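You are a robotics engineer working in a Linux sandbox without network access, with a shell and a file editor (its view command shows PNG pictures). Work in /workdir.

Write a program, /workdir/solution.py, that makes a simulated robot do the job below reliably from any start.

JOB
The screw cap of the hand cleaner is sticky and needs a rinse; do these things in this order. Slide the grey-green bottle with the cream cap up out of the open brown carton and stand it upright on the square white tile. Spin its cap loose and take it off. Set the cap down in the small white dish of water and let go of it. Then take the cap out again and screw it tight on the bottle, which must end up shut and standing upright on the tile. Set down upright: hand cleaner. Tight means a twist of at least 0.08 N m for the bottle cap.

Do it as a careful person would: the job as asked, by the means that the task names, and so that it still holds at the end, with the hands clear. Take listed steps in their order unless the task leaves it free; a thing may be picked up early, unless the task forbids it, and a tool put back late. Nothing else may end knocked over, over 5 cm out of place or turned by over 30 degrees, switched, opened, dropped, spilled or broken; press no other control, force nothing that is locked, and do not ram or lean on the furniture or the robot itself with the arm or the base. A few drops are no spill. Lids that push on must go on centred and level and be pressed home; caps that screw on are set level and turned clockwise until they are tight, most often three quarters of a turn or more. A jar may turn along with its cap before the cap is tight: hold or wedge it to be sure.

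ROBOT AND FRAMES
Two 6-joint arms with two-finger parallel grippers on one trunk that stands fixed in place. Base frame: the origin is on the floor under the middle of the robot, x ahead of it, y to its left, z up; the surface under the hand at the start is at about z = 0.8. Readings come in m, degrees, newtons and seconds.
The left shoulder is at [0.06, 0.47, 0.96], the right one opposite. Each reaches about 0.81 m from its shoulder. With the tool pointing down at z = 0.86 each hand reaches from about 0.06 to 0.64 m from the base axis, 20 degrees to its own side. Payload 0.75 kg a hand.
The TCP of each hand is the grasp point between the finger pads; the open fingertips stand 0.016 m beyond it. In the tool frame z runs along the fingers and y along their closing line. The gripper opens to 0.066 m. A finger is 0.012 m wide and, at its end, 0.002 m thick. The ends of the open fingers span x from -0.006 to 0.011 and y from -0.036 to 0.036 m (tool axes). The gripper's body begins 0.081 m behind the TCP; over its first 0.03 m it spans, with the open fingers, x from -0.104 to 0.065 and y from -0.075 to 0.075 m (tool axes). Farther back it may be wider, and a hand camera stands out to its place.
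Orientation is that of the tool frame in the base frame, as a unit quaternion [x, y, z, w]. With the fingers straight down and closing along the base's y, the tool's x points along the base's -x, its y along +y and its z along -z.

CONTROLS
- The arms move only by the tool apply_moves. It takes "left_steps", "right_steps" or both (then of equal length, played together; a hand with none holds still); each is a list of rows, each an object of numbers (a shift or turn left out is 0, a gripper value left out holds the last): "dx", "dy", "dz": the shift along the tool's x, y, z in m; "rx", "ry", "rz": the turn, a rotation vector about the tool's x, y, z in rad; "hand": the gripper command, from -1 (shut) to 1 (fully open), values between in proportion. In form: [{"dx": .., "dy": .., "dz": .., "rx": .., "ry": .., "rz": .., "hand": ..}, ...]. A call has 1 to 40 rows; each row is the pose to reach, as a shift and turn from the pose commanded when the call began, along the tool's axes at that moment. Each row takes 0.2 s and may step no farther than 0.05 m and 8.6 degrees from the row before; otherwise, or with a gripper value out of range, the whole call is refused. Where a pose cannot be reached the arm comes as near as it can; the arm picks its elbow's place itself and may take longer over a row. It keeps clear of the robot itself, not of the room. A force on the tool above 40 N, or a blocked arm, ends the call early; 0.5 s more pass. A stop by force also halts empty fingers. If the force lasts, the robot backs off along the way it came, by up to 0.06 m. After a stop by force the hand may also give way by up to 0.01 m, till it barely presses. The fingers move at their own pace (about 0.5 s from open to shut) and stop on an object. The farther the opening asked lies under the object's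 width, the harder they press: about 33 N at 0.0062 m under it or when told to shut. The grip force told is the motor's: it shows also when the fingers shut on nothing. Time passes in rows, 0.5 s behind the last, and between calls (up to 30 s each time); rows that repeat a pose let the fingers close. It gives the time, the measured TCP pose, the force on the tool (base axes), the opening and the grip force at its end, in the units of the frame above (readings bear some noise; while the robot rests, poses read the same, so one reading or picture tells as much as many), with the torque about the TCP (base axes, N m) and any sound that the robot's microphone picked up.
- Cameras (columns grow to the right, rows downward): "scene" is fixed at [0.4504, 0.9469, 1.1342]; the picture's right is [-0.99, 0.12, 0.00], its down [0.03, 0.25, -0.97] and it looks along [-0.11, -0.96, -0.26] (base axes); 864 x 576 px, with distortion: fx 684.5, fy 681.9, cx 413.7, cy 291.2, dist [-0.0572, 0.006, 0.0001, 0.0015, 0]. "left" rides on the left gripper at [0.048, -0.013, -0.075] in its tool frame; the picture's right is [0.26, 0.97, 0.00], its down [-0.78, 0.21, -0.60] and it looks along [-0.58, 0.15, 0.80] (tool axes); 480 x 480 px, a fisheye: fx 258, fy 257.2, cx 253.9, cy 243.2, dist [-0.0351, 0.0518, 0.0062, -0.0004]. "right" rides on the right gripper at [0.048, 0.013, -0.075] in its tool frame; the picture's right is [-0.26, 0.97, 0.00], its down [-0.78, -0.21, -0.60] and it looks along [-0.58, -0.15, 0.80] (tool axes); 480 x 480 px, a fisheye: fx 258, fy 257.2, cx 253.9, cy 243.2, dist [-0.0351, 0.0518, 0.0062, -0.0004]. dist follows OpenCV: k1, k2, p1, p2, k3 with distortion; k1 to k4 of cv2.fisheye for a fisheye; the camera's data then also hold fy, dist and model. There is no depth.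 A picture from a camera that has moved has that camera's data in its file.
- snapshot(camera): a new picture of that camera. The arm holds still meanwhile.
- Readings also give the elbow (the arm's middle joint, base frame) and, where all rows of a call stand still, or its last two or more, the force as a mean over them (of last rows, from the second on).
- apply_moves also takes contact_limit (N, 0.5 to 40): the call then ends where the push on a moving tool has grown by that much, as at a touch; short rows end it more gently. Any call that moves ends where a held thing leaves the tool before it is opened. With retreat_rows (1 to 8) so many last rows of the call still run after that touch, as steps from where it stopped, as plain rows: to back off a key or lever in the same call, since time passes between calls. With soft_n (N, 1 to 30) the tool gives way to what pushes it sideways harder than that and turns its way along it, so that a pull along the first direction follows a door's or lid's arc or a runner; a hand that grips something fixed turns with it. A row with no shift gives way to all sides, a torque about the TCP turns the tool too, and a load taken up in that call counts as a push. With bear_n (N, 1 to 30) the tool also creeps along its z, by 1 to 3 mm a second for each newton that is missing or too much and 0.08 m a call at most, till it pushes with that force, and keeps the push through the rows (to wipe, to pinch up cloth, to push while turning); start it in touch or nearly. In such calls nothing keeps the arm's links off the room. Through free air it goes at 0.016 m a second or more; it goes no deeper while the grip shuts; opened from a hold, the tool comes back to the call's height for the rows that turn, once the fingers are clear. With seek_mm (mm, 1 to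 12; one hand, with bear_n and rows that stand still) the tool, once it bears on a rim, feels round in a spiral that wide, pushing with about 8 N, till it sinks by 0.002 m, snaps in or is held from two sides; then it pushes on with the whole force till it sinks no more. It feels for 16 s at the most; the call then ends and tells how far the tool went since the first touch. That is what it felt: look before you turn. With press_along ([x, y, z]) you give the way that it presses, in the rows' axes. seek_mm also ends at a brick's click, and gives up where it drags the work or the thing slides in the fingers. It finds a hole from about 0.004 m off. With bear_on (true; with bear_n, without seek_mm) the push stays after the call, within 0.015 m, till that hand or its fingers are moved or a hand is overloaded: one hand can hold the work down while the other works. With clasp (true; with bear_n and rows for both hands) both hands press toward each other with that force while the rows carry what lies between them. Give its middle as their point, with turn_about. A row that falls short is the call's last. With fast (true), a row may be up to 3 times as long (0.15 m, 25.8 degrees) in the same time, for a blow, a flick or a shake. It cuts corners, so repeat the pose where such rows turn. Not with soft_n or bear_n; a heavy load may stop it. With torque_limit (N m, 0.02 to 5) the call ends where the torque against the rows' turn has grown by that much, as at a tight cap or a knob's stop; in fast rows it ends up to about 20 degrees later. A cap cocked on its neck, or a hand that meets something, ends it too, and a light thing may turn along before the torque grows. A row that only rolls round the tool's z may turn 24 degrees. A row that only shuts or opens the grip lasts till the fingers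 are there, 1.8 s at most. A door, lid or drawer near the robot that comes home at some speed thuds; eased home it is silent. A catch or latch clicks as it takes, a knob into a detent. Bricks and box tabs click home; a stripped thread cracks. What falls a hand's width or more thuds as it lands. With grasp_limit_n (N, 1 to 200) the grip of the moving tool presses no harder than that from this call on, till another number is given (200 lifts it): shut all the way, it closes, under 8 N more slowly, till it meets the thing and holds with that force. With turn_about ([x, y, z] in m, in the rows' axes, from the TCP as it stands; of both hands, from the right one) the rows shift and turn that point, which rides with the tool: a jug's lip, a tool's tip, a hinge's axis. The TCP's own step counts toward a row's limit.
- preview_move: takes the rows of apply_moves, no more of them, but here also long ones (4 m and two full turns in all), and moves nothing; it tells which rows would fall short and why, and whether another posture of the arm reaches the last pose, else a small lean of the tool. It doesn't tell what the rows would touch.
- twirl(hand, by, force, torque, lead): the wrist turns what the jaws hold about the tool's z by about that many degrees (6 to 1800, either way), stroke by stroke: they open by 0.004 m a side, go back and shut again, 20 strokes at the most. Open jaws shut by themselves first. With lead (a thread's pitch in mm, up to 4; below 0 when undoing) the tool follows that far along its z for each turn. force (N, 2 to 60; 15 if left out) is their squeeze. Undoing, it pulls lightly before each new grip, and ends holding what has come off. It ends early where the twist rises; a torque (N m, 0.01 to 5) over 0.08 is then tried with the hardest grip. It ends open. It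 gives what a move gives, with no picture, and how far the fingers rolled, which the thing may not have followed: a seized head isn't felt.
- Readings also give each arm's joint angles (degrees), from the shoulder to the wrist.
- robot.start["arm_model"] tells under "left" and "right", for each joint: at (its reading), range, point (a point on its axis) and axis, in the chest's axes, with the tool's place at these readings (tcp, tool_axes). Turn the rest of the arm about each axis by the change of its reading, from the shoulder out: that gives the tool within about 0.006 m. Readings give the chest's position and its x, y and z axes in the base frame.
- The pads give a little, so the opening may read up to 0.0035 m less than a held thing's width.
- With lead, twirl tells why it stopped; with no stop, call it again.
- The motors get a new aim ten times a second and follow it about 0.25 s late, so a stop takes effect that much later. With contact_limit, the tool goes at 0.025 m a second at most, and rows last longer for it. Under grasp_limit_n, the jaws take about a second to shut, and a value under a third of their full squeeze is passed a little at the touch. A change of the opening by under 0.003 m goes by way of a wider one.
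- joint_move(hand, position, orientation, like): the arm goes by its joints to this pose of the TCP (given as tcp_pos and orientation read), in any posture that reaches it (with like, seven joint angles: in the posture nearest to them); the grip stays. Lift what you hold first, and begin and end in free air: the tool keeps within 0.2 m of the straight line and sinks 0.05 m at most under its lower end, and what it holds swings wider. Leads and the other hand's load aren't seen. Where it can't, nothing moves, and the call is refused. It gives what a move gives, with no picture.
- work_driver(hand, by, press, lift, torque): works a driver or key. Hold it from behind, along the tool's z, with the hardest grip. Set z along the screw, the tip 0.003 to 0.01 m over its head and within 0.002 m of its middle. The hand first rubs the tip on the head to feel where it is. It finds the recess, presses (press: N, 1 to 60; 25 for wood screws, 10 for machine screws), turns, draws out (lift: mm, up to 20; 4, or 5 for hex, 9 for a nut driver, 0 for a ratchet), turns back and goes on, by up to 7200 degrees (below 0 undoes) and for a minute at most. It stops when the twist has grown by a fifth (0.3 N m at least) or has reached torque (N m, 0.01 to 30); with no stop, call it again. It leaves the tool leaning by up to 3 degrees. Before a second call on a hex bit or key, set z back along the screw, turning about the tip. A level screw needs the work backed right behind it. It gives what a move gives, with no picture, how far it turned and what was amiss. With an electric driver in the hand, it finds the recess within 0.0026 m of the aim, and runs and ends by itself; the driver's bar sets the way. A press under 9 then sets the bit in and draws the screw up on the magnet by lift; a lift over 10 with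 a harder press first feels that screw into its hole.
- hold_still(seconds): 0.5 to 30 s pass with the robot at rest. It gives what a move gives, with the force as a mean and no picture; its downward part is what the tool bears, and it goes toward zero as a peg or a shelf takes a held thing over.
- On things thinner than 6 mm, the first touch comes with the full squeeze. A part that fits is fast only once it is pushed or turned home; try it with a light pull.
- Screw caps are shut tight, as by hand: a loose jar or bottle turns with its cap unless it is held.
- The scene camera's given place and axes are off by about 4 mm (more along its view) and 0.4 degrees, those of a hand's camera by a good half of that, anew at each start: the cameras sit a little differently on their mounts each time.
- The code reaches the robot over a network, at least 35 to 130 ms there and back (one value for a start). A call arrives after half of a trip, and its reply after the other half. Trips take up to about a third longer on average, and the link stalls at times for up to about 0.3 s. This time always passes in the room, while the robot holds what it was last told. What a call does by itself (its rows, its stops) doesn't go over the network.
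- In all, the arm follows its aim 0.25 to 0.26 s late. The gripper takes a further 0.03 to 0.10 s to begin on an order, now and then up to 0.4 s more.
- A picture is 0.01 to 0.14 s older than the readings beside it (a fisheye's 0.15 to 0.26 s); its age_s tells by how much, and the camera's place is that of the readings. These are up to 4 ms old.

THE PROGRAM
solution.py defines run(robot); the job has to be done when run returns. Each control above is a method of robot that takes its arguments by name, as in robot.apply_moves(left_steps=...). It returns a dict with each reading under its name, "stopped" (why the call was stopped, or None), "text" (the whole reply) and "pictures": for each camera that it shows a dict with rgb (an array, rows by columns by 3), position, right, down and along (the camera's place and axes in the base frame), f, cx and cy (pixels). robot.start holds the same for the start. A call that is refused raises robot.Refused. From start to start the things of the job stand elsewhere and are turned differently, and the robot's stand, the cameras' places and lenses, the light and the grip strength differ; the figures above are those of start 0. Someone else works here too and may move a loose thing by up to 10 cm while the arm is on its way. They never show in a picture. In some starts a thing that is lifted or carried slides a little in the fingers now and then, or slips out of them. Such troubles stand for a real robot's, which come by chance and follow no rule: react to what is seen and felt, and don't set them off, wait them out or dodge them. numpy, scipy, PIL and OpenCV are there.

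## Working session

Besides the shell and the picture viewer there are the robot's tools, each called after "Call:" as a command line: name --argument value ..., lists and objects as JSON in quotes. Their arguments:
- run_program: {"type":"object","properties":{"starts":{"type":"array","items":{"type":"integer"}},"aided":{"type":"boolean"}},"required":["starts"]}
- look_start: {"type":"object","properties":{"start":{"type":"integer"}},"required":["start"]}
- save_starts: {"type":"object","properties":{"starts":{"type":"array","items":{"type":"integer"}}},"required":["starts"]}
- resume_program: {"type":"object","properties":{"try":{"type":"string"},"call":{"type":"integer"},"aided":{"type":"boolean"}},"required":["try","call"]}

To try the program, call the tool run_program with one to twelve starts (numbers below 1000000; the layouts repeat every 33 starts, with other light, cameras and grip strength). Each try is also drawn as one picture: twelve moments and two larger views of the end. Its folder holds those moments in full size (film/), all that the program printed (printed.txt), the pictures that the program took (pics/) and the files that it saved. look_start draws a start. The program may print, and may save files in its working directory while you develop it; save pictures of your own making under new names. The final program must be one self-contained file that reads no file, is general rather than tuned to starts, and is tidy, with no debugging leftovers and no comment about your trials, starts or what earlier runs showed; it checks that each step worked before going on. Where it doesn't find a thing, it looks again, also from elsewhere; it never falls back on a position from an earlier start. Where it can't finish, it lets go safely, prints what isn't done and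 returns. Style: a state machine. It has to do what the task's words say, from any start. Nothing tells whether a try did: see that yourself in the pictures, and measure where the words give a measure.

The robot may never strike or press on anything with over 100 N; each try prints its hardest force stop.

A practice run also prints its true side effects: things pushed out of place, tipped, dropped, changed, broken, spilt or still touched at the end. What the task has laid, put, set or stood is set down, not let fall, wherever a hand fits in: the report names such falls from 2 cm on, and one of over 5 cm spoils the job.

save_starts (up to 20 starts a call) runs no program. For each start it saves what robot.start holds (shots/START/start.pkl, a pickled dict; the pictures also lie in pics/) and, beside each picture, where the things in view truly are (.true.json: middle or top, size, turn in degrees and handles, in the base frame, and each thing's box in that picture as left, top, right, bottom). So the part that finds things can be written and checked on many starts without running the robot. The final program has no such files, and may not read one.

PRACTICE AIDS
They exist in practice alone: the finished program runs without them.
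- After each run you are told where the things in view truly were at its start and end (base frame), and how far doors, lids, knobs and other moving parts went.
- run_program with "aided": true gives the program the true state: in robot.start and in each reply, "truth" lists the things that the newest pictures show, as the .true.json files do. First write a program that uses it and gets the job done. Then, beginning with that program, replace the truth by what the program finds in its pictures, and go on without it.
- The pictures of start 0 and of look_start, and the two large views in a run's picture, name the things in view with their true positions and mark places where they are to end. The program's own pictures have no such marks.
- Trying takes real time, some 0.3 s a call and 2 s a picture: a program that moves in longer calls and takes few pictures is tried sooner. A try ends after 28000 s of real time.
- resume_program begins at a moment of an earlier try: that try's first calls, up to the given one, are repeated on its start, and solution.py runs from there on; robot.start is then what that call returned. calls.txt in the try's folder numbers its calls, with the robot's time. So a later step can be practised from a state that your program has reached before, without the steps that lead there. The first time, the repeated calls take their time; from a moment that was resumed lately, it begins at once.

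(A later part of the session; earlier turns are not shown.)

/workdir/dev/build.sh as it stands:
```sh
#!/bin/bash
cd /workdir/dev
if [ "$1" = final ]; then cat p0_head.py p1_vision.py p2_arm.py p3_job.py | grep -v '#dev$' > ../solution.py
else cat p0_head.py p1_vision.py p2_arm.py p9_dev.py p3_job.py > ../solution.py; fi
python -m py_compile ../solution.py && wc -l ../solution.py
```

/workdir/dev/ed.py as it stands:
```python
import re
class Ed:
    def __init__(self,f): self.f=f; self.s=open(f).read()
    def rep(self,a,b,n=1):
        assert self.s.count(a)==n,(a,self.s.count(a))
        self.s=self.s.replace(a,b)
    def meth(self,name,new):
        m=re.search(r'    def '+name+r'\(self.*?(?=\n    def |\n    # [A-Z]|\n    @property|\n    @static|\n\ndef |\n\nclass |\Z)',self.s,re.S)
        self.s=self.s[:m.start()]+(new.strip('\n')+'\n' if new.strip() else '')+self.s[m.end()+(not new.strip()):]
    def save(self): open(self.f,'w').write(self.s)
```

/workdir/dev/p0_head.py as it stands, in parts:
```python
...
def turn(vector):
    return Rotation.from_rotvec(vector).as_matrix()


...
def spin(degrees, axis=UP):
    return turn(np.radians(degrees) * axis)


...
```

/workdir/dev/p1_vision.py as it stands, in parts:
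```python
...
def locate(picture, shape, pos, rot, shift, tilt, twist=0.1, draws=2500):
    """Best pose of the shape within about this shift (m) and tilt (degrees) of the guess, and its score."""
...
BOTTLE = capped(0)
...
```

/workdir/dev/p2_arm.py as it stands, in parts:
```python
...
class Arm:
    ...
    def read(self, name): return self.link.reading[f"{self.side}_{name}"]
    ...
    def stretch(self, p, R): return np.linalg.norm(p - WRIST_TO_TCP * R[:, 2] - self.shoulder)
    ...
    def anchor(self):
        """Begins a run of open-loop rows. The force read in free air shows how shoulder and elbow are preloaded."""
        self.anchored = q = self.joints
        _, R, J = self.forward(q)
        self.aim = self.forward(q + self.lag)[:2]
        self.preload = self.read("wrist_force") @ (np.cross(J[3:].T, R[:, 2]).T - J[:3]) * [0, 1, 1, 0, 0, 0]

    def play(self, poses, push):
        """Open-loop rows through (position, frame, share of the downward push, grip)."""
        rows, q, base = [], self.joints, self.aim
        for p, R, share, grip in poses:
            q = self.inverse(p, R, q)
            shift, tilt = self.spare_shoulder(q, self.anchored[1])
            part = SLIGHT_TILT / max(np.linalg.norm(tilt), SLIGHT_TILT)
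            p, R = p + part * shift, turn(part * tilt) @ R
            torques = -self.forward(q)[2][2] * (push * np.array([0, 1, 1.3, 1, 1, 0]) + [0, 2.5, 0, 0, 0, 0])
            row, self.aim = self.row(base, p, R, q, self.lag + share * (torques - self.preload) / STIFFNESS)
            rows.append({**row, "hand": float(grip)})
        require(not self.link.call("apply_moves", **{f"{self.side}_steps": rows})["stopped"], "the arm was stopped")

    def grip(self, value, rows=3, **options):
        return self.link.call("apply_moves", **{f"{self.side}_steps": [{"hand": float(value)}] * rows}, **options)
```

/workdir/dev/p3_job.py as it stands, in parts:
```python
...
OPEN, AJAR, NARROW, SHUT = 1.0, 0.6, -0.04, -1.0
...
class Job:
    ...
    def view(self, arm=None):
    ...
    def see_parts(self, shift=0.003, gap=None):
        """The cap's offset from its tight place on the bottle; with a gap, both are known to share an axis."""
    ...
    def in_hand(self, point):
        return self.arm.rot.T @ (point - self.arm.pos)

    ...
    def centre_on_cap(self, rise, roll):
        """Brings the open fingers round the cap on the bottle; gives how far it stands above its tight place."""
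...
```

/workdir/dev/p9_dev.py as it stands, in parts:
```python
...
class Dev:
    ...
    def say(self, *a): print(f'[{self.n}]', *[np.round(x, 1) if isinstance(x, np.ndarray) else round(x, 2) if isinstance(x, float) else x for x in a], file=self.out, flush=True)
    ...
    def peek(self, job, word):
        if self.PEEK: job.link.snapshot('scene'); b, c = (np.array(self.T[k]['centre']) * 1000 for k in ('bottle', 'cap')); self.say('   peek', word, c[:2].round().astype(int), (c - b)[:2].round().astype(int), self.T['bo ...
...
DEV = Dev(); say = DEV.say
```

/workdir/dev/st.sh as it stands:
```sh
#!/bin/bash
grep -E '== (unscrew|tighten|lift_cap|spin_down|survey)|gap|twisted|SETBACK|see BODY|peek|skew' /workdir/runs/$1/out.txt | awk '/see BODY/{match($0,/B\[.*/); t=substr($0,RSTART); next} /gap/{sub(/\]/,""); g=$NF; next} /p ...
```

```bash
cd /workdir/dev; cat p1_vision.py; ls /workdir/runs | tail -20
```

```text
OPPONENT = np.float32([[0.33, 2.0, 0.6], [0.33, -2.0, 0.6], [0.33, 0.0, -1.2]])
FINGER = np.array([[-0.002, -0.001, 0.017], [0.0105, -0.001, 0.017], [-0.002, 0.002, 0.017], [0.0105, 0.002, 0.017],
                   [-0.028, 0.005, -0.06], [0.03, 0.005, -0.06], [-0.028, 0.04, -0.06], [0.025, 0.04, -0.06]])


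class Picture:
    """A camera picture with its lens, its edges and a mask of the pixels that nothing near hides."""

    def __init__(self, data, mount=np.zeros(3)):
        self.data = data
        self.axes = np.array([data["right"], data["down"], data["along"]])
        self.eye = np.array(data["position"]) + mount @ self.axes
        self.rgb = cv2.GaussianBlur(np.float32(data["rgb"]), (0, 0), 0.7)
        self.colour = self.rgb @ OPPONENT
        self.free = np.ones(self.rgb.shape[:2], np.uint8)
        self.fields = {}

    def project(self, points):
        x, y, z = np.moveaxis((points - self.eye) @ self.axes.T, -1, 0)
        k = self.data["dist"]
        if self.data["model"] == "fisheye":
            radius = np.hypot(x, y)
            angle = np.arctan2(radius, z)
            gain = angle * np.polyval([*k[3::-1], 1], np.minimum(angle, 1.3) ** 2) / np.maximum(radius, 1e-9)
            u, v = x * gain, y * gain
        else:
            a, b = x / np.maximum(z, 0.01), y / np.maximum(z, 0.01)
            square = np.minimum(a * a + b * b, 1.5)
            gain = np.polyval([k[4], k[1], k[0], 1], square)
            u = a * gain + 2 * k[2] * a * b + k[3] * (square + 2 * a * a)
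            v = b * gain + 2 * k[3] * a * b + k[2] * (square + 2 * b * b)
        return np.stack([u * self.data["f"] + self.data["cx"], v * self.data["fy"] + self.data["cy"]], -1)

    def ground(self, pixels, point, normal):
        """Where the rays of these pixels meet a plane; rays that miss it are left out."""
        flat = (pixels - [self.data["cx"], self.data["cy"]]) / [self.data["f"], self.data["fy"]]
        angles = np.linspace(0, 1.3, 60)
        side = self.project(self.eye + np.c_[np.sin(angles), 0 * angles, np.cos(angles)] @ self.axes)
        angle = np.interp(np.linalg.norm(flat, axis=1), (side[:, 0] - self.data["cx"]) / self.data["f"], angles)
        rays = np.c_[unit(flat) * np.sin(angle)[:, None], np.cos(angle)] @ self.axes
        rays = rays[rays @ normal < -0.05]
        return self.eye + rays * ((point - self.eye) @ normal / (rays @ normal))[:, None]

    def hide(self, corners):
        """Masks the convex body with these corners."""
        share = np.linspace(0, 1, 6)[:, None, None, None]
        pixels = self.project(share * corners[:, None] + (1 - share) * corners).reshape(-1, 2)
        cv2.fillConvexPoly(self.free, cv2.convexHull(np.int32(np.round(pixels))), 0)
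        self.fields = {}

    @staticmethod
    def sample(image, pixels):
        pixels = np.float32(pixels if pixels.ndim == 3 else pixels[None])
        return cv2.remap(image, pixels, None, cv2.INTER_LINEAR, borderValue=0)

    def tones(self):
        """Blueness and brightness of each pixel, relative to the table's."""
        red, green, blue = np.moveaxis(self.rgb + 10, -1, 0)
        blueness = np.log(blue / red)
        table = (green > np.percentile(green, 60)) & (blueness < np.percentile(blueness[green > np.percentile(green, 60)], 70))
        return blueness - np.median(blueness[table]), green / np.median(green[table])

    def hide_carton(self):
        blueness, brightness = self.tones()
        brown = cv2.morphologyEx(np.uint8((blueness < -0.3) & (brightness < 0.85)), cv2.MORPH_OPEN, np.ones((3, 3)))
        self.free[cv2.dilate(brown, cv2.getStructuringElement(cv2.MORPH_ELLIPSE, (11, 11))) > 0] = 0
        self.fields = {}

    def cabinet(self):
        """Pixels of the blue cabinet, with its worn grey edges."""
        blueness, brightness = self.tones()
        dark = (brightness < 0.7) & (self.free > 0)
        core = cv2.morphologyEx(np.uint8(dark & (blueness > 0.3)), cv2.MORPH_OPEN, np.ones((5, 5)))
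        whole = (cv2.dilate(core, np.ones((25, 25))) > 0) & dark & (blueness > 0.08)
        return np.argwhere(cv2.dilate(np.uint8(whole), np.ones((3, 3)))[::3, ::3])[:, ::-1] * 3.0

    def field(self, blur):
        """Edge directions as doubled angles, of length near 1 on a clear edge."""
        if blur not in self.fields:
            smooth = cv2.GaussianBlur(self.colour, (0, 0), 0.8)
            gx, gy = cv2.Sobel(smooth, -1, 1, 0, scale=1 / 8), cv2.Sobel(smooth, -1, 0, 1, scale=1 / 8)
            xx, yy, xy = (gx * gx).sum(2), (gy * gy).sum(2), (gx * gy).sum(2)
            field = np.dstack([xx - yy, 2 * xy]) * (self.free / (xx + yy + 12))[..., None]
            self.fields[blur] = cv2.GaussianBlur(np.float32(field), (0, 0), blur) if blur else np.float32(field)
        return self.fields[blur]

    def trace(self, points, tangents):
        """Pixels of outline points and the outline's normals there."""
        pixels = self.project(points)
        along = unit(self.project(points + 1e-4 * tangents) - pixels)
        return pixels, np.stack([-along[..., 1], along[..., 0]], -1)


class Lathe:
    """A turned shape, given as (radius, height, weight of the crease there) from the bottom up."""

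    def __init__(self, profile, solid=True):
        self.profile, self.solid, self.least = np.array(profile, float), solid, 0.5

    def outline(self, eye):
        """Points, tangents and weights of the edges that show from the eye, all in the shape's frame."""
        r, z, crease = self.profile.T
        out, up, distance, bearing = np.diff(z), -np.diff(r), np.hypot(*eye[:2]), np.arctan2(eye[1], eye[0])
        level = out * r[1:] - up * (eye[2] - z[1:])
        edges = []
        for k in range(1, len(r) - 1):
            angles = np.linspace(0, 2 * np.pi, int(16 + 1100 * r[k]), endpoint=False)
            below, above = (out[j] * distance * np.cos(angles) > level[j] for j in (k - 1, k))
            weights = np.where(below != above, 1.0, below * crease[k])
            edges += [(r[k], z[k], a, 0, 0, w) for a, w in zip(angles, weights) if w > 0]
        for k in np.flatnonzero(np.abs(level) < np.abs(out) * distance):
            grazing, side = np.arccos(level[k] / (out[k] * distance)), distance / np.hypot(distance, eye[2] - z[k])
            count = int(np.hypot(side * out[k], up[k]) / 0.003)
            edges += [(r[k] - f * up[k], z[k] + f * out[k], a, -up[k], out[k], 1)
                      for f in (np.arange(count) + 0.5) / max(count, 1) for a in (grazing, -grazing)]
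        radius, height, angle, flare, rise, weights = np.array(edges).T
        cos, sin, level = np.cos(angle + bearing), np.sin(angle + bearing), rise == 0
        points = np.c_[radius * cos, radius * sin, height]
        tangents = unit(np.c_[flare * cos - level * sin, flare * sin + level * cos, rise])
        if self.solid:
            rays = points + unit(eye - points) * np.arange(0.002, 0.12, 0.002)[:, None, None]
            weights *= (np.hypot(rays[..., 0], rays[..., 1]) > np.interp(rays[..., 2], z, r) - 0.0003).all(0)
        return points[weights > 0], tangents[weights > 0], weights[weights > 0]


class Wire:
    """A shape of straight edges, each given by its two ends."""

    def __init__(self, segments, spacing):
        rows = [(a + f * (b - a), unit(b - a)) for a, b in np.array(segments, float)
                for f in np.linspace(0.08, 0.92, max(2, int(np.linalg.norm(b - a) / spacing)))]
        (self.points, self.tangents), self.least = np.array(rows).transpose(1, 0, 2), 0.8

    def outline(self, eye):
        return self.points, self.tangents, np.ones(len(self.points))


def agreement(picture, shape, pos, rot, changes, blur):
    """How well the outline lies on edges, for each change (shift, turn) of the pose."""
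    points, tangents, weights = shape.outline((picture.eye - pos) @ rot)
    turns = (turn(changes[:, 3:]) @ rot).transpose(0, 2, 1)
    pixels, normals = picture.trace(points @ turns + (pos + changes[:, :3])[:, None], tangents @ turns)
    field, (nx, ny) = picture.sample(picture.field(blur), pixels), np.moveaxis(normals, -1, 0)
    shown = picture.sample(picture.free, pixels) @ weights
    return (field[..., 0] * (nx * nx - ny * ny) + field[..., 1] * 2 * nx * ny) @ weights / np.maximum(shown, shape.least * weights.sum())


def refine(picture, shape, pos, rot, prior, spread, spans=(6, 4, 3, 2, 2, 2)):
    """Draws the outline onto the nearest edges; the prior pose holds it within about the spread."""
    for span in spans:
        points, tangents, weights = shape.outline((picture.eye - pos) @ rot)
        arms = points @ rot.T
        pixels, normals = picture.trace(arms + pos, tangents @ rot.T)
        steps = np.arange(-span - 1, span + 1.1, 0.5)
        across = pixels[:, None] + steps[:, None] * normals[:, None]
        sideways = normals[:, None, ::-1] * [-1, 1]
        colours = sum(picture.sample(picture.colour, across + k * sideways) for k in (-1.5, 0, 1.5)) / 3
        strength = np.linalg.norm(colours[:, 2:] - colours[:, :-2], axis=2)
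        left, mid, right = strength[:, :-2], strength[:, 1:-1], strength[:, 2:]
        peaks = np.sqrt(mid) * (mid >= left) * (mid >= right) * picture.sample(picture.free, across)[:, 2:-2]
        pick = np.arange(len(peaks)), (peaks * np.exp(-0.5 * (steps[2:-2] / (0.7 * span)) ** 2)).argmax(1)
        misses = steps[2:-2][pick[1]] + 0.25 * (right - left)[pick] / np.maximum((2 * mid - left - right)[pick], 1e-6)
        weights = weights * peaks[pick] ** 4 / (peaks[pick] ** 4 + 25)
        slopes = np.stack([((picture.project(arms + pos + 1e-4 * e) - pixels) * normals).sum(1) / 1e-4 for e in np.eye(3)], 1)
        slopes, misses = np.c_[slopes, np.cross(arms, slopes)], np.where(weights > 0, misses, 0)
        drift, change = np.r_[pos - prior[0], rotvec(rot @ prior[1].T)], np.zeros(6)
        for _ in range(4):
            trust = 0.5 * weights / (1 + ((misses - slopes @ change) / (0.3 * span)) ** 2)
            change = np.linalg.solve(slopes.T * trust @ slopes + np.diag(spread ** -2.0), slopes.T * trust @ misses - drift / spread ** 2)
        pos, rot = pos + change[:3], turn(change[3:]) @ rot
    return pos, rot


def locate(picture, shape, pos, rot, shift, tilt, twist=0.1, draws=2500):
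    """Best pose of the shape within about this shift (m) and tilt (degrees) of the guess, and its score."""
    spread, random = np.r_[np.ones(3) * shift, np.radians([tilt, tilt, twist])], np.random.default_rng(0)
    changes = random.normal(size=(draws, 6)) * spread
    for blur, jitter in ((3.5, 0.25), (2.0, 0.1), (1.0, 0)):
        scores = agreement(picture, shape, pos, rot, changes, blur)
        best = changes[np.argsort(-scores)[:24]]
        changes = np.vstack([best, np.repeat(best, draws // 60, 0) + random.normal(size=(draws // 60 * 24, 6)) * spread * jitter])
    poses = [refine(picture, shape, pos + c[:3], turn(c[3:]) @ rot, (pos, rot), spread) for c in best[:12:3]]
    scores = [agreement(picture, shape, *pose, np.zeros((1, 6)), 0)[0] for pose in poses]
    return *poses[int(np.argmax(scores))], max(scores)


def search(picture, shape, low, high):
    """The best upright pose of the shape between two corners above the table, and its score."""
    random, hits, twist = np.random.default_rng(0), [], 45.0 * (shape is TILE)
    blueness, brightness = picture.tones()
    fitting = np.uint8((blueness > 0.06) & (brightness > 0.7) if shape in WHITE_SPOTS else blueness < 0.04) * picture.free
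    probes = WHITE_SPOTS.get(shape, GREEN_SPOTS)

    def likeness(places, turns):
        pixels = picture.project(probes @ turns.transpose(0, 2, 1) + places[:, None])
        return picture.sample(fitting, pixels).mean(1) / np.maximum(picture.sample(picture.free, pixels).mean(1), 0.5)

    def best(pos, rot, changes, blur, count):
        changes = changes[likeness(pos + changes[:, :3], turn(changes[:, 3:]) @ rot) > 0.65]
        scores = agreement(picture, shape, pos, rot, changes, blur) if len(changes) else []
        return [(scores[k], pos + changes[k, :3], turn(changes[k, 3:]) @ rot) for k in np.argsort(scores)[-count:]]

    for cell in np.stack(np.meshgrid(*(np.arange(a + 0.03, b + 0.03, 0.06) for a, b in zip(low[:2], high[:2])), low[2]), -1).reshape(-1, 3):
        hits += best(cell, np.eye(3), random.uniform(-1, 1, (2500, 6)) * [0.032, 0.032, 0.02, 0.04, 0.04, np.radians(twist)], 1.5, 6)
    for count, size, blur in ((40, 0.004, 1.0), (12, 0.002, 0.6)):
        hits = [hit for _, pos, rot in sorted(hits, key=lambda hit: -hit[0])[:count]
                for hit in best(pos, rot, random.normal(size=(250, 6)) * size * np.array([1, 1, 1, 6, 6, twist / 3]), blur, 1)]
    fits = [locate(picture, shape, pos, rot, 0.006, 2, 0.1 + twist / 15, 600) for _, pos, rot in sorted(hits, key=lambda hit: -hit[0])[:4]]
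    return max((fit for fit in fits if likeness(fit[0][None], fit[1][None]) > 0.7), key=lambda fit: fit[2], default=(None, None, 0))


BODY_PROFILE = [(0.031, -0.062, 0), (0.031, -0.0343, 0), (0.0252, -0.0171, 0.7), (0.0098, -0.0081, 0)]
CAP_PROFILE = [(0.0098, -0.0076, 0), (0.0126, -0.0076, 0), (0.0126, 0.0053, 0.4), (0.0112, 0.0075, 0.5), (0, 0.0075, 0)]


def capped(gap):
    """The bottle with its cap so far above its tight place."""
    return Lathe(BODY_PROFILE + [(r, z + gap, crease) for r, z, crease in CAP_PROFILE])


BOTTLE = capped(0)
BODY = Lathe(BODY_PROFILE + [(0, -0.0081, 0)])
WHOLE_BODY = Lathe([(0, -0.132, 0), (0.029, -0.132, 0), (0.031, -0.13, 0)] + BODY_PROFILE[1:] + [(0, -0.0081, 0)])
CAP = Lathe(CAP_PROFILE)
CAP_TOP = Lathe([(0.0126, -0.002, 0), (0.0126, 0.001, 0)] + CAP_PROFILE[2:])
DISH = Lathe([(0, 0, 0), (0.02, 0, 0), (0.0295, 0.007, 0), (0.0357, 0.027, 1), (0.0345, 0.027, 0), (0.029, 0.0123, 0.8),
              (0, 0.0123, 0)], solid=False)
SQUARE = 0.075 * np.array([[1, 1, 0], [-1, 1, 0], [-1, -1, 0], [1, -1, 0]])
TILE = Wire(np.stack([SQUARE, np.roll(SQUARE, 1, 0)], 1), 0.007)
WHITE_SPOTS = {TILE: np.vstack([0.8 * SQUARE, 0.4 * (SQUARE + np.roll(SQUARE, 1, 0)), 0.4 * SQUARE]),
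               DISH: 0.16 * SQUARE + [0, 0, 0.018]}
GREEN_SPOTS = np.array([(0.022 * np.cos(a), 0.022 * np.sin(a), z) for a in np.arange(6) * np.pi / 3 for z in (-0.03, -0.05)])
FINGER_EDGES = np.array([[(-0.001, 0, 0.016), (-0.0132, 0.003, -0.02)], [(-0.001, 0, 0.016), (0.0092, 0, 0.016)],
                         [(0.0092, 0.0002, 0.016), (0.0137, 0.0116, -0.008)]])
CAP_HULL = np.array([(0.0145 * np.cos(a), 0.0145 * np.sin(a), z) for a in np.arange(12) * np.pi / 6 for z in (-0.009, 0.009)])

BOTTLE_HULL = np.array([(r * np.cos(a), r * np.sin(a), z) for a in np.arange(12) * np.pi / 6
                        for r, z in ((0.035, -0.135), (0.035, -0.025), (0.015, 0.009))])
016_start30
017_start1
017_start10
017_start13
017_start14
017_start19
017_start21
017_start22
017_start30
018_start10
018_start16
018_start18
018_start21
018_start27
018_start4
018_start6
018_start8
019_start21
020_start21
021_start21
```

```bash
cd /workdir/dev; tail -25 ../runs/021_start21/out.txt | cut -c1-260; cat t30.py t31.py; cat calls.py
```

```text
[7]   see BOTTLE 0.74 [557 133 938] tilt [ 2.5 -0.9] hand [ 1.2 -0.2 12.7] B[555 134 871] y93 t0 C[555 134 938] y93 t0
[7]   see CAP 0.71 [557 133 939] tilt [ 2.5 -0.9] hand [ 1.  -0.2 12.5] B[555 134 871] y93 t0 C[555 134 938] y93 t0
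[7]   see BODY 0.81 [557 133 938] tilt [ 2.5 -0.9] hand [ 1.2 -0.2 12.6] B[555 134 871] y93 t0 C[555 134 938] y93 t0
[7]   gap [ 0.1 -0.   0.2]
[11]   see BOTTLE 0.78 [553 133 934] tilt [ 2.9 -1.2] hand [ 5.5 -3.9 16.8] B[555 134 871] y93 t0 C[555 134 938] y93 t0
[11]   see CAP 0.79 [553 133 934] tilt [ 2.9 -1.2] hand [ 5.5 -3.9 16.6] B[555 134 871] y93 t0 C[555 134 938] y93 t0
[11]   see BODY 0.78 [553 133 934] tilt [ 2.9 -1.2] hand [ 5.5 -3.9 16.8] B[555 134 871] y93 t0 C[555 134 938] y93 t0
[11]   gap [-0.   0.1  0.2]
[14]   see BOTTLE 0.75 [553 133 934] tilt [ 2.8 -1.2] hand [ 0.3  0.4 12.7] B[555 134 871] y93 t0 C[555 134 938] y93 t0
[14]   see CAP 0.76 [553 133 934] tilt [ 2.9 -1.1] hand [ 0.2  0.4 12.6] B[555 134 871] y93 t0 C[555 134 938] y93 t0
[14]   see BODY 0.76 [553 133 934] tilt [ 2.8 -1.2] hand [ 0.3  0.3 12.6] B[555 134 871] y93 t0 C[555 134 938] y93 t0
[14]   gap [ 0.  -0.   0.1]
[14]   skew [3.5 0.1 4.4] [-0.3  0.3  0. ]
[18]   see BOTTLE 0.8 [555 132 936] tilt [ 2.7 -0.8] hand [-1.2  1.3 11.5] B[555 134 871] y93 t0 C[555 134 938] y93 t0
[18]   see CAP 0.77 [556 132 936] tilt [ 2.7 -0.7] hand [-1.2  1.3 11.5] B[555 134 871] y93 t0 C[555 134 938] y93 t0
[18]   see BODY 0.83 [555 132 936] tilt [ 2.7 -0.8] hand [-1.2  1.2 11.6] B[555 134 871] y93 t0 C[555 134 938] y93 t0
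[18]   gap [0.  0.  0.1]
[21]   see BOTTLE 0.79 [555 133 935] tilt [ 2.8 -0.7] hand [ 1.4 -0.6 11.7] B[555 134 871] y93 t0 C[555 134 938] y93 t0
[21]   see CAP 0.76 [555 133 935] tilt [ 2.8 -0.7] hand [ 1.4 -0.6 11.5] B[555 134 871] y93 t0 C[555 134 938] y93 t0
[21]   see BODY 0.81 [555 133 935] tilt [ 2.8 -0.7] hand [ 1.4 -0.6 11.7] B[555 134 871] y93 t0 C[555 134 938] y93 t0
[21]   gap [-0.   0.1  0.2]
[23]    peek pressed [553 136] [0 0] 0 93.0 93.0
[24]   !! stopped in row 5 (left hand): the force on the tool passed its limit at 40 N (the readings are from after the stop); the commanded pose is now the measured one
[24] SETBACK the arm was stopped 
[26] B[553 137 871] y101 t0 C[553 137 938] y101 t0
# force at the cap from elbow and wrist torques alone, in hard strokes
import pickle,sys,re,numpy as np,glob,os
exec(''.join(open(f'/workdir/dev/{f}').read() for f in ('p0_head.py','p1_vision.py','p2_arm.py')).replace('DEV.','#'))
np.set_printoptions(suppress=True,linewidth=220,formatter={'float':lambda x:f'{x:5.1f}'})
class R: pass
r=R(); r.start=pickle.load(open(f'/workdir/shots/0/start.pkl','rb')); L=Link(r); arm=Arm(L,'left')
def est(rd):
    L.reading=rd; p,Rm,J=arm.forward(arm.joints); F=np.array(rd['left_wrist_force'])
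    Jw=J[:3]+np.cross(J[3:].T/0.2,-0.2*Rm[:,2]).T
    return np.r_[((Jw.T@F)/J[2])[1:3],np.linalg.norm(F)],J[2,1:3]
for run in sorted(os.path.basename(d) for a in sys.argv[1:] for d in glob.glob(f'/workdir/runs/{a}*')):
    log,fits=pickle.load(open(f'/workdir/runs/{run}/log.pkl','rb')); D={e[0]:e[2] for e in log}; txt=open(f'/workdir/runs/{run}/out.txt').read()
    print(run)
    for m in re.finditer(r'\[(\d+)\]   twisted (-?\d+) (\d+) (\S+).* (\d+)\n',txt):
        n,sw,push=int(m[1]),int(m[2]),int(m[3])
        if push<int(os.environ.get("P",10)): continue
        ks=[k for k in range(n,0,-1) if 'left_tcp_pos' in D[k]][:3]
        T0=[D[k]['truth'] for k in range(ks[1],0,-1) if 'truth' in D[k]][0]; T1=([D[k]['truth'] for k in range(n,n+30) if 'truth' in D.get(k,{})]+[T0])[0]
        rel=wrap(T1['cap']['yaw']-T1['bottle']['yaw']-T0['cap']['yaw']+T0['bottle']['yaw'])
        print(f' {sw:3d} p{push} l{m[5]:2s} free',est(D[ks[2]])[0],'pressed',est(D[ks[1]])[0],'end',est(D[n])[0],f'lev{-est(D[n])[1]*10} tw{float(m[4]):5.2f} rel{rel:4.0f}')
# commanded joints through a stroke, from a logged reading
import pickle,sys,numpy as np
src=open('/workdir/solution.py').read().replace("open('out.txt', 'w')","open('/dev/null','w')"); exec(src)
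np.set_printoptions(suppress=True,linewidth=220,formatter={'float':lambda x:f'{x:6.2f}'})
log,fits=pickle.load(open('/workdir/runs/021_start21/log.pkl','rb')); D={e[0]:e[2] for e in log}
class R:
    class Refused(Exception): pass
    def apply_moves(s,left_steps):
        base=s.base
        for row in left_steps:
            v=np.array([row[k] for k in ROW_KEYS]); p,Rm=base[0]+base[1]@v[:3],base[1]@turn(v[3:]); print(job.arm.inverse(p,Rm,job.arm.joints)-job.arm.joints)
        s.base=p,Rm; print(); return rd
r=R(); r.start=pickle.load(open(f'/workdir/shots/0/start.pkl','rb')); job=Job(r); rd={**D[20],'left_width':0.024}; job.link.reading=rd; DEV.PEEK=False
F=[f for f in fits if f[0]==21]; job.cap=F[1][5]; job.level=align(UP,F[0][6][:,2]); job.skew=np.r_[np.array([3.5,.1,4.4])/72000,np.radians([-.3,.3,0])/72]
r.base=job.arm.pos,job.arm.rot; job.stroke(28,22); print(job.arm.preload)
import pickle,json,glob,sys,numpy as np
exec(''.join(open(f'/workdir/dev/{f}').read() for f in ('p0_head.py','p1_vision.py','p2_arm.py')).replace('DEV.','#'))
np.set_printoptions(suppress=True,precision=1,linewidth=220)
class R: pass
r=R(); r.start=pickle.load(open(f'/workdir/shots/0/start.pkl','rb')); L=Link(r); arm=Arm(L,'left')
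log=pickle.load(open(f'/workdir/runs/{sys.argv[1]}/log.pkl','rb'))[0]
for n,name,rd in log:
    if int(sys.argv[2])<=n<=int(sys.argv[3]):
        if 'left_tcp_pos' in rd:
            L.reading=rd; print(n,f"t{rd['time']:.1f}",arm.pos*1000,f'str {arm.stretch(arm.pos,arm.rot):.3f} F',np.array(rd['left_wrist_force']).round(),'q',arm.joints,f"w{rd['left_width']*1000:.1f}",(rd['stopped'] or '')[:60])
        else: print(n,name,{k:(np.array(t['centre'])*1000).round().astype(int).tolist()+[t['tilt']] for k,t in rd['truth'].items() if k in sys.argv[4:]})
```

```bash
cd /workdir/dev; ./st.sh 018_start21 | cut -c1-200; ./st.sh 018_start4 | cut -c1-200
```

```text
[0] == survey left 0.0
[31] == survey left 59.1
[42] == unscrew left 79.5
[47] 28 14 0.06 [-15. 15. 15.] [-1.4 1.4 -3.4] [-2.2 3. -2.3] 20 gap ] B554,134 y92 y92
[57] SETBACK the arm was stopped 
[62] == survey left 108.1
[73] == unscrew left 128.8
[84] 28 14 0.03 [-15. 11. 13.] [0.2 0.1 0.2] [-0.4 -0.5 -0.5] 19 gap ] B553,139 y118 y119
[90] 28 15 0.03 [-18. 16. 15.] [-0.7 1.9 -4.2] [-2.7 2.1 -2.8] 19 gap 0.1] B553,139 y119 y143
[101] 72 5 -0.03 [-12. 11. 7.] [-0.2 0.3 -0.3] [-2.5 -4. 4.2] 23 gap 0.7] B551,142 y142 y176
[108] 72 5 -0.03 [-13. 12. 7.] [0.2 -0.2 0. ] [-1.3 -4.9 4.4] 24 gap 1.] B551,142 y143 y-112
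[115] 72 5 -0.06 [-12. 12. 8.] [0.2 0.3 -0.1] [-1.7 -1.6 3.9] 23 gap 1.8] B551,142 y144 y-40
[125] 72 5 -0.01 [-8. 7. 10.] [-0.1 0.2 -0.4] [-0.8 -3.3 3.5] 22 gap 2.2] B549,144 y148 y31
[131] 72 5 -0.04 [-13. 13. 6.] [-0.2 -0.1 0.1] [-1.7 -4.4 4.3] 23 gap 2.8] B549,144 y149 y104
[138] 72 5 0.03 [-11. 13. 7.] [0.1 -0.2 -0.5] [-1.5 -3.1 3.3] 23 gap 3.3] B549,145 y149 y175
[139] == lift_cap left 244.9
[198] == spin_down left 327.2
[207] -72 6 -0.1 [-19. 9. 1.] [0.1 0.1 0.2] [0.4 5.6 -4. ] 23 gap 3.4] B547,145 y150 y-107
[212] -72 6 -0.03 [-19. 9. 2.] [0.1 0.1 0. ] [-1.2 3.5 -4.8] 24 gap 2.7] B546,145 y148 y-178
[225] -72 6 -0.1 [-19. 10. 2.] [0.8 -0.6 -0.1] [1.4 2.5 -4.5] 23 gap 2.2] B544,145 y145 y109
[232] -72 6 -0.06 [-18. 9. 4.] [-0.3 -0.2 -0.8] [-0.2 4.4 -5.5] 23 gap 1.7] B545,144 y144 y38
[239] -72 6 -0.03 [-18. 10. 5.] [-1.2 0.3 -0.5] [-0.5 5.5 -5.1] 23 gap 1.1] B544,145 y142 y-34
[249] -72 6 0.1 [-18. 10. 6.] [0.4 0.1 -0.3] [2.4 5.6 -3.9] 21 gap 0.4] B543,148 y133 y-105
[257] -72 6 -0.01 [-20. 11. 3.] [0.4 0.5 -0.2] [2.8 9.9 -5. ] 22 gap 0.2] B545,151 y83 y-175
[258] == tighten left 432.4
[266] -28 14 0.18 [-3. 1. 16.] [-0.2 1.1 -2.3] [-1.3 3.6 -4.7] 15 gap ] B547,158 y19 y121
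[275] SETBACK the arm was stopped 
[280] == survey left 464.1
[291] == spin_down left 485.2
[296] -72 6 0.0 [-10. 6. 8.] [-0.3 -0.5 -0.4] [-0.7 6.5 -5.8] 20 gap 0.5] B545,160 y-6 y96
[305] -72 6 0.13 [-19. 10. 4.] [0. 0. 0.] [-0.4 5.9 -3.1] 18 gap 0.3] B543,163 y-69 y33
[306] == tighten left 512.5
[315] -28 14 0.18 [-18. 10. 14.] [-1.3 1.2 -0.3] [-1.6 3.9 -4.6] 13 gap -0.1] B542,168 y-140 y-37
[323] -28 16 0.13 [-11. 7. 16.] [-0.5 0.8 -2.8] [-1.1 3.4 -3.8] 12 gap -0.2] B540,171 y-159 y-57
[333] -28 16 0.18 [-10. 6. 16.] [0.1 0.8 -0.6] [-1.9 3.2 -3.9] 11 gap 0.1] B540,173 y177 y-81
[340] -28 16 0.03 [11. -6. 27.] [-0.7 1.2 -3.3] [-3.4 3.3 -4.9] 11 gap -0.3] B538,174 y158 y-100
[344] == survey left 575.0
[371] == survey left 618.5

[0] == survey left 0.0
[24] SETBACK the arm was stopped 
[30] == survey right 54.5
[41] == unscrew left 78.2
[49] 28 14 0.09 [-14. 14. 18.] [-0.4 0.5 -1.9] [-3.1 1.5 -2.3] 14 gap 0.2] B512,110 y72 y72
[58] 28 15 0.0 [-9. 11. 21.] [-0.9 1.2 -2.3] [-4.1 0.8 -2.3] 13 gap 0.3] B509,112 y90 y93
[68] 72 5 -0.09 [-9. 9. 10.] [-1.3 1. 0. ] [-2.5 -4.5 5.8] 17 gap 0.3] B504,113 y112 y119
[78] 72 5 -0.04 [-8. 11. 10.] [-0.2 0.1 -0.1] [0.2 -1.6 5.9] 17 gap 0.9] B502,112 y119 y-167
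[87] 28 18 0.1 [7. -5. 31.] [-0.2 1.2 -3.5] [-0.5 4.7 -4.5] 11 gap 1.5] B504,113 y114 y-101
[96] 72 5 -0.05 [-7. 9. 11.] [-0.3 0.3 -0.4] [-0.2 -1.6 5.2] 16 gap 1.6] B504,117 y127 y-75
[102] 72 5 -0.0 [-3. 7. 13.] [0. -0.1 -0.2] [0.7 -1.4 5.6] 16 gap ] B503,118 y128 y-3
[109] 72 5 -0.04 [-7. 10. 10.] [0.1 0. -0.1] [1.1 -0.7 5. ] 16 gap 2.7] B503,118 y128 y70
[116] 72 5 -0.1 [-8. 9. 9.] [-0.1 0.2 -0.1] [0.1 -1.8 5.1] 16 gap 3.3] B503,118 y129 y143
[117] == lift_cap left 212.7
[163] SETBACK lost sight of what the hand works on 
[167] == survey left 286.5
[196] == spin_down left 325.5
[204] -72 6 -0.0 [-16. 10. 0.] [-0.1 -0.1 0.2] [0.8 3.5 -5.2] 17 gap 3.2] B502,116 y129 y-144
[211] -72 6 0.04 [-16. 11. 1.] [-0.9 0.4 -0.4] [-2.7 2.7 -6.2] 16 gap 2.5] B502,115 y129 y143
[222] -72 6 0.02 [-14. 10. 3.] [0.2 0. -0.1] [0.3 3.4 -5.4] 15 gap ] B499,116 y125 y72
[227] -72 6 0.03 [-14. 11. 2.] [0. -0.1 -0.2] [-0.6 2.4 -5.3] 15 gap 1.2] B499,116 y125 y1
[233] -72 6 0.05 [-10. 8. 4.] [0.2 -0.5 -0.1] [-0.6 1.7 -5.2] 15 gap 0.7] B499,116 y125 y-71
[240] -72 6 0.05 [-15. 12. 4.] [0. 0.2 -0.3] [-0.9 2. -5.1] 15 gap 0.1] B499,116 y124 y-144
[241] == tighten left 411.5
[251] -28 14 0.23 [-10. 8. 13.] [-0.1 0.3 -0.3] [-2.5 2.9 -1.7] 11 gap -0.3] B499,114 y73 y144
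[259] -28 16 0.2 [-11. 10. 16.] [-0.5 0.7 -0.6] [-0.3 5.1 -5.2] 10 gap 0.1] B497,116 y44 y115
[263] == survey left 449.2
```

```bash
cd /workdir/dev; cat > exp1.txt <<'EOF'
job.skew = np.r_[np.array([3.5,.1,4.4])/72000,np.radians([-.3,.3,0])/72]
def exp():
    arm = job.arm
    for trial, (push, per) in enumerate([(22, 1), (22, 30)]):
        job.centre_on_cap(0.004, -14)
        arm.anchor(); centre, frame = job.cap, arm.rot; start = centre - frame @ (job.in_hand(centre) * [1, 0, 1]); sweep = 28; q0 = arm.joints
        def at(share):
            skew = share * sweep * job.skew
            swing = turn(skew[3:]) @ spin(share * sweep, job.up)
            return centre + skew[:3] + swing @ (start - centre), swing @ frame
        def show(w): say('  X', w, np.array(arm.read('wrist_force')).round(), np.array(arm.read('ft_torque')) * 10, (arm.joints - q0), arm.read('width') * 1000)
        show('free')
        arm.play([(*at(0), share, SHUT) for share in (0, 0, 0, 0, 0.25, 0.5, 0.75, 1, 1, 1)], push); show('pressed'); DEV.peek(job, 'p')
        if per == 1:
            for k in range(1, 10): arm.play([(*at(k / 9), 1, SHUT)], push); show(k)
        else: arm.play([(*at(min(k / per, 1)), 1, SHUT) for k in range(1, per + 3)], push); show('end')
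        DEV.peek(job, 't')
        arm.play([(*at(1), share, SHUT) for share in (0.66, 0.33, 0)] + [(*at(1), 0, AJAR)] * 3, push)
job.recover = None; state = exp
EOF
./mk_resume.sh 018_start21 42 "$(cat exp1.txt)"
```

```text
(no output)
```

Call:
resume_program --try "018_start21" --call 42 --aided true

```text
start 21: the program ran to its end; ended at 90 s after 11 calls; force stops 1, the hardest at 40 N; side effects: cleaner bottle is still touched; cleaner bottle/cap is still touched; picture: runs/022_start21/film.png
truly, at the start (base frame, m): hand cleaner bottle middle [0.545, -0.062, 0.869], turned 66.0 degrees; baking tile top [0.576, 0.106, 0.805], turned 176.0 degrees; bottle cap middle [0.545, -0.062, 0.936], turned 66.0 degrees; mixing dish top [0.407, 0.275, 0.804], turned 93.0 degrees; mixing dish middle [0.407, 0.275, 0.813], turned 93.0 degrees; baking tile middle [0.576, 0.106, 0.803], turned 176.0 degrees; open carton middle [0.55, -0.07, 0.842], turned 90.0 degrees
truly, at the end (base frame, m): hand cleaner bottle middle [0.554, 0.135, 0.871], turned 96.0 degrees; baking tile top [0.576, 0.106, 0.805], turned 176.0 degrees; bottle cap middle [0.554, 0.135, 0.938], turned 96.0 degrees; mixing dish top [0.407, 0.275, 0.804], turned 93.0 degrees; baking tile middle [0.576, 0.106, 0.803], turned 176.0 degrees; open carton middle [0.55, -0.07, 0.842], turned 90.0 degrees; mixing dish middle [0.407, 0.275, 0.813], turned 93.0 degrees; marbled clay charm middle [0.699, 0.43, 0.96], turned 180.0 degrees; second left small parts cabinet drawer middle [0.7, 0.43, 0.975], slid to 0.0 (shut 0.0, open 0.125); third left small parts cabinet drawer middle [0.7, 0.43, 0.902], slid to 0.0 (shut 0.0, open 0.125); marbled clay charm middle [0.699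, 0.43, 0.887], turned 140.0 degrees; top left small parts cabinet drawer middle [0.7, 0.43, 1.048], slid to 0.0 (shut 0.0, open 0.125); clear plastic box middle [0.861, 0.056, 0.818], turned 64.0 degrees; clay block middle [0.872, 0.201, 0.808], turned 65.0 degrees; silver mica jar middle [0.881, 0.033, 0.819], turned -17.0 degrees; silver mica jar lid middle [0.877, 0.021, 0.819], turned -17.0 degrees
truly, parts that move: second left small parts cabinet drawer slides from 0 (shut) to 125 (open) mm: 0 at the start, 0 to 0 on the way, 0 at the end; third left small parts cabinet drawer slides from 0 (shut) to 125 (open) mm: 0 at the start, 0 to 0 on the way, 0 at the end; top left small parts cabinet drawer slides from 0 (shut) to 125 (open) mm: 0 at the start, 0 to 0 on the way, 0 at the end
Setback: the arm was stopped.
Not done: rinsing the cap.
```

```bash
cd /workdir/dev; grep -E 'X |peek|!!|SETB' ../runs/022_start21/out.txt | cut -c1-200; tail -8 ../runs/022_start21/calls.txt | cut -c1-250; python calls.py 022_start21 0 20 | cut -c1-200
```

```text
[4]   X free [-5.  4. -6.] [-1.4 -1.6 -0.1] [0. 0. 0. 0. 0. 0.] 52.7
[5]   X pressed [ 1.  1. 23.] [-5.  -4.1 -0.6] [-0.1  0.   0.1  0.1 -0.1 -0.2] 24.1
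[6]    peek p [553 134] [-1  0] 0 93.0 93.0
[7]   X 1 [ 7. -3. 24.] [-0.9 -0.5 -2. ] [ 0.2  0.3  0.2 -1.   0.1  2.3] 24.1
[8]   X 2 [ 9. -4. 27.] [-0.4  0.  -3.3] [ 0.4  0.4  0.2 -1.9  0.2  5.3] 24.1
[9]   !! stopped in row 1 (left hand): the force on the tool passed its limit at 40 N (the readings are from after the stop); the commanded pose is now the measured one
[9] SETBACK the arm was stopped 
46 84.3 s snapshot
47 87.1 s apply_moves
48 87.1 s snapshot
49 87.9 s apply_moves
50 88.6 s apply_moves
51 89.4 s apply_moves
52 89.5 s snapshot
53 89.5 s snapshot
1 t81.3 [553.3 136.2 942.4] str 0.563 F [ 21. -15.   4.] q [ 33.3  39.5  54.6   2.7  68.5 -15.7] w52.7 
2 t82.7 [552.3 136.8 944.7] str 0.564 F [-8.  6. -9.] q [ 33.3  39.5  53.9   2.7  69.5 -15.9] w52.7 
3 t84.2 [551.2 134.2 948.4] str 0.565 F [-5.  4. -6.] q [ 33.6  39.4  53.5   2.6  69.9 -15.8] w52.7 
4 snap left {}
5 t87.1 [551.8 135.  947.7] str 0.565 F [ 1.  1. 23.] q [ 33.4  39.4  53.5   2.6  69.8 -16. ] w24.1 
6 snap scene {}
7 t87.9 [550.9 136.  943.3] str 0.565 F [ 7. -3. 24.] q [ 33.7  39.7  53.7   1.6  70.  -13.5] w24.1 
8 t88.6 [551.1 136.5 943.3] str 0.565 F [ 9. -4. 27.] q [ 34.   39.8  53.6   0.7  70.1 -10.5] w24.1 
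9 t89.4 [551.2 136.2 943.5] str 0.565 F [ 9. -7.  5.] q [34.1 39.8 53.6  0.2 70.  -9.4] w24.1 stopped in row 1 (left hand): the force on the tool passed i
10 snap scene {}
11 snap left {}
```

```bash
cd /workdir/dev; cat > exp1.txt <<'EOF'
job.skew = np.r_[np.array([3.5,.1,4.4])/72000,np.radians([-.3,.3,0])/72]
def exp():
    arm = job.arm
    for trial, (push, r0, sweep, per) in enumerate([(12, -14, 28, 1), (22, 8, -16, 1), (22, -4, -16, 1), (22, 4, 16, 1)]):
      try:
        job.centre_on_cap(0.004, r0)
        arm.anchor(); centre, frame = job.cap, arm.rot; start = centre - frame @ (job.in_hand(centre) * [1, 0, 1]); q0 = arm.joints; say('  X trial', push, r0, sweep, q0, arm.stretch(arm.pos, arm.rot) * 1000)
        def at(share):
            skew = share * sweep * job.skew
            swing = turn(skew[3:]) @ spin(share * sweep, job.up)
            return centre + skew[:3] + swing @ (start - centre), swing @ frame
        def show(w): say('  X', w, np.array(arm.read('wrist_force')).round(), np.array(arm.read('ft_torque')) * 10, (arm.joints - q0) * 10, arm.read('width') * 1000)
        show('free')
        arm.play([(*at(0), share, SHUT) for share in (0, 0, 0, 0, 0.25, 0.5, 0.75, 1, 1, 1)], push); show('pressed'); DEV.peek(job, 'p')
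        for k in range(1, 9): arm.play([(*at(k / 8), 1, SHUT)], push); show(k)
        DEV.peek(job, 't')
        arm.play([(*at(1), share, SHUT) for share in (0.66, 0.33, 0)] + [(*at(1), 0, AJAR)] * 3, push)
      except Trouble as t: show('STOP'); DEV.peek(job, 's'); arm.lag[:] = 0; arm.grip(AJAR); job.see_parts(0.006, 0)
job.recover = None; state = exp
EOF
./mk_resume.sh 018_start21 42 "$(cat exp1.txt)"
```

```text
(no output)
```

Call:
resume_program --try "018_start21" --call 42 --aided true

```text
start 21: the program ran to its end; ended at 133 s after 53 calls; force stops 2, the hardest at 40 N; side effects: none; picture: runs/023_start21/film.png
truly, at the start (base frame, m): hand cleaner bottle middle [0.545, -0.062, 0.869], turned 66.0 degrees; baking tile top [0.576, 0.106, 0.805], turned 176.0 degrees; bottle cap middle [0.545, -0.062, 0.936], turned 66.0 degrees; mixing dish top [0.407, 0.275, 0.804], turned 93.0 degrees; mixing dish middle [0.407, 0.275, 0.813], turned 93.0 degrees; baking tile middle [0.576, 0.106, 0.803], turned 176.0 degrees; open carton middle [0.55, -0.07, 0.842], turned 90.0 degrees
truly, at the end (base frame, m): hand cleaner bottle middle [0.552, 0.136, 0.871], turned 112.0 degrees; baking tile top [0.576, 0.106, 0.805], turned 176.0 degrees; bottle cap middle [0.552, 0.136, 0.938], turned 132.0 degrees; mixing dish top [0.407, 0.275, 0.804], turned 93.0 degrees; baking tile middle [0.576, 0.106, 0.803], turned 176.0 degrees; open carton middle [0.55, -0.07, 0.842], turned 90.0 degrees; mixing dish middle [0.407, 0.275, 0.813], turned 93.0 degrees; marbled clay charm middle [0.699, 0.43, 0.96], turned 180.0 degrees; second left small parts cabinet drawer middle [0.7, 0.43, 0.975], slid to 0.0 (shut 0.0, open 0.125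); third left small parts cabinet drawer middle [0.7, 0.43, 0.902], slid to 0.0 (shut 0.0, open 0.125); marbled clay charm middle [0.699, 0.43, 0.887], turned 140.0 degrees; top left small parts cabinet drawer middle [0.7, 0.43, 1.048], slid to 0.0 (shut 0.0, open 0.125); copper mica jar middle [0.868, 0.076, 0.819], turned 25.0 degrees; clear plastic box middle [0.861, 0.056, 0.818], turned 64.0 degrees; copper mica jar lid middle [0.873, 0.065, 0.819], turned 25.0 degrees; clay block middle [0.872, 0.201, 0.808], turned 65.0 degrees
truly, parts that move: second left small parts cabinet drawer slides from 0 (shut) to 125 (open) mm: 0 at the start, 0 to 0 on the way, 0 at the end; third left small parts cabinet drawer slides from 0 (shut) to 125 (open) mm: 0 at the start, 0 to 0 on the way, 0 at the end; top left small parts cabinet drawer slides from 0 (shut) to 125 (open) mm: 0 at the start, 0 to 0 on the way, 0 at the end
Not done: rinsing the cap.
```

```bash
cd /workdir/dev; grep -E 'X |peek|SETB' ../runs/023_start21/out.txt | cut -c1-200 | sed -E 's/ +/ /g'
```

```text
[4] X trial 12 -14 28 [ 33.4 39.2 54. 2.7 69.4 -16. ] 564.14
[4] X free [-9. 5. -8.] [-1.7 -3.6 0.5] [0. 0. 0. 0. 0. 0.] 52.7
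[5] X pressed [-11. 7. 10.] [-3.5 -5.4 0.2] [-1.3 -1.2 1.1 1.4 -0.1 -0.5] 24.1
[6] peek p [554 134] [0 0] 0 93.0 93.0
[7] X 1 [12. -6. 19.] [ 0.2 3.3 -1.9] [ 1.8 -0.8 0.1 -9.6 1. 30.8] 24.1
[8] X 2 [-8. 7. 10.] [-4.7 -3.9 -1.8] [ 5. -0.9 -0. -21.3 1.6 73.9] 24.1
[9] X 3 [16. -8. 22.] [ 1.1 3.8 -2. ] [ 9.5 -0.1 -1.8 -35.5 3.1 115.8] 24.1
[10] X 4 [12. -7. 20.] [ 0.9 3.3 -1.6] [ 14.4 0.7 -3.2 -50.1 4.2 158. ] 23.8
[11] X 5 [ 6. -4. 18.] [-0.7 1.2 -1.9] [ 18.8 -0.7 -0.1 -63.6 0.6 202.4] 23.8
[12] X 6 [-1. 2. 13.] [-4.1 -4.1 -2. ] [ 22.8 0.1 -1.7 -75.5 2.5 242.6] 23.8
[13] X 7 [-15. 11. 9.] [-4.6 -3.7 -1.7] [ 27.3 0.3 -1.9 -89.5 3.7 285.4] 23.8
[14] X 8 [-5. 5. 13.] [-2.8 -2.8 -1.8] [ 30.9 1.4 -3.4 -101. 5.1 326.7] 23.8
[15] peek t [554 136] [0 0] 0 98.0 118.0
[22] X trial 22 8 -16 [36. 39. 54.1 -5.8 69.6 10.5] 563.9
[22] X free [-8. 5. -9.] [-2.8 -2.7 -0.4] [0. 0. 0. 0. 0. 0.] 53.0
[23] X pressed [-19. 14. 17.] [-2.1 -5. -0.7] [-1.5 7. -5.5 3.5 12.2 1.1] 24.1
[24] peek p [553 137] [0 0] 0 98.0 118.0
[25] X 1 [-10. 6. 21.] [-0.9 -4.3 1.4] [ -3.5 8. -7.6 9.8 14.8 -16.3] 23.8
[26] X 2 [-12. 8. 22.] [-1.1 -4.7 1.8] [ -5.5 6.7 -5.3 16.1 12.9 -41. ] 23.8
[27] X 3 [ 14. -11. 33.] [4.7 2.4 2.2] [ -8.9 8.1 -7.9 25.8 14.9 -66.6] 23.8
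[28] X STOP [ 9. -6. 6.] [3.9 4.4 0.1] [ -9.2 7.6 -7.3 27.8 14.4 -80.5] 23.8
[29] peek s [553 137] [0 1] 0 97.0 115.0
[35] X trial 22 -4 -16 [34.6 39.4 53.6 -1.3 70.6 -3.8] 564.93
[35] X free [-2. 2. -9.] [-0.9 -2.8 0.7] [0. 0. 0. 0. 0. 0.] 52.7
[36] X STOP [ 4. -3. 2.] [1.8 4.1 0.1] [-0.9 0.2 1.2 3.6 2.5 -0.2] 23.8
[37] peek s [552 137] [0 1] 0 97.0 116.0
[41] X trial 22 4 16 [35.5 39.3 53.5 -3.9 70.6 5.5] 565.03
[41] X free [-6. 6. -6.] [ 1.5 3.5 -0.7] [0. 0. 0. 0. 0. 0.] 52.7
[42] X pressed [11. -8. 28.] [2.6 2.7 0.6] [ 0.2 2.9 1.9 -1.6 3.1 -2.7] 24.1
[43] peek p [551 137] [-1 1] 0 97.0 116.0
[44] X 1 [ 1. 1. 24.] [-1.8 -0.3 -2.3] [ 0.6 2.9 2.5 -4.2 2.1 12.5] 24.1
[45] X 2 [14. -8. 31.] [ 0.2 5. -1.7] [ 4.7 2.2 4.3 -17.2 0.6 41.8] 24.1
[46] X 3 [-1. 3. 22.] [-3.7 -1.8 -2.3] [ 6.6 2.6 3.3 -24.4 2.8 65.2] 24.1
[47] X 4 [10. -5. 29.] [-1.1 2.6 -3.1] [ 7.8 2.9 3. -28.6 3.3 83.8] 24.1
[48] X 5 [12. -7. 30.] [-1.5 1.7 -3.7] [ 9.7 2.4 4.4 -33.9 2.3 104.6] 24.1
[49] X 6 [ 0. 3. 24.] [-3.4 -1.2 -4.1] [ 12.2 2.4 4.6 -40.8 2.8 129.6] 24.1
[50] X 7 [-1. 4. 23.] [-3.2 -1.2 -3.5] [ 14.1 3.3 2.8 -46.9 5.6 153.6] 24.1
[51] X 8 [-8. 10. 20.] [-2.9 -1.1 -2.5] [ 16.7 2.1 5.5 -56.2 5.1 183.7] 24.1
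[52] peek t [551 139] [-1 0] 0 112.0 132.0
```

```bash
cd /workdir/dev; python - <<'EOF'
from ed import Ed
e=Ed('p2_arm.py')
e.rep("(push * np.array([0, 1, 1.3, 1, 1, 0]) + [0, 2.5, 0, 0, 0, 0])","(push * np.array([0, 1, 1.1, 1, 1, 0]) + [0, 2.5, 0, 0, 0, 0])")
e.save()
EOF
cat > exp1.txt <<'EOF'
job.skew = np.r_[np.array([3.5,.1,4.4])/72000,np.radians([-.3,.3,0])/72]
def exp():
    arm = job.arm
    for trial, (push, r0, sweep) in enumerate([(9, -14, 28), (12, -14, 28), (15, -14, 28), (18, -14, 28), (22, -14, 28), (15, -14, 28), (22, -14, 28)]):
      try:
        job.centre_on_cap(0.004, r0)
        arm.anchor(); centre, frame = job.cap, arm.rot; start = centre - frame @ (job.in_hand(centre) * [1, 0, 1]); q0 = arm.joints; say('  X trial', push, r0, sweep, q0, arm.stretch(arm.pos, arm.rot) * 1000)
        def at(share):
            skew = share * sweep * job.skew
            swing = turn(skew[3:]) @ spin(share * sweep, job.up)
            return centre + skew[:3] + swing @ (start - centre), swing @ frame
        def show(w):
            b, r, s = locate(job.view(), BOTTLE, job.bottle, job.level, 0.004, 1.5, draws=1000)
            say('  X', w, np.array(arm.read('wrist_force')).round(), np.array(arm.read('ft_torque')) * 10, (arm.joints - q0) * 10, arm.read('width') * 1000, 'inhand', job.in_hand(b) * 1000, s)
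        show('free')
        arm.play([(*at(0), share, SHUT) for share in (0, 0, 0, 0, 0.25, 0.5, 0.75, 1, 1, 1)], push); show('pressed'); DEV.peek(job, 'p')
        arm.play([(*at(min(k / 9, 1)), 1, SHUT) for k in range(1, 13)], push); show('end')
        DEV.peek(job, 't')
        arm.play([(*at(1), share, SHUT) for share in (0.66, 0.33, 0)] + [(*at(1), 0, AJAR)] * 3, push)
      except Trouble as t: show('STOP'); DEV.peek(job, 's'); arm.lag[:] = 0; arm.grip(AJAR); job.see_parts(0.006, 0)
job.recover = None; state = exp
EOF
./mk_resume.sh 018_start21 42 "$(cat exp1.txt)"
```

```text
(no output)
```

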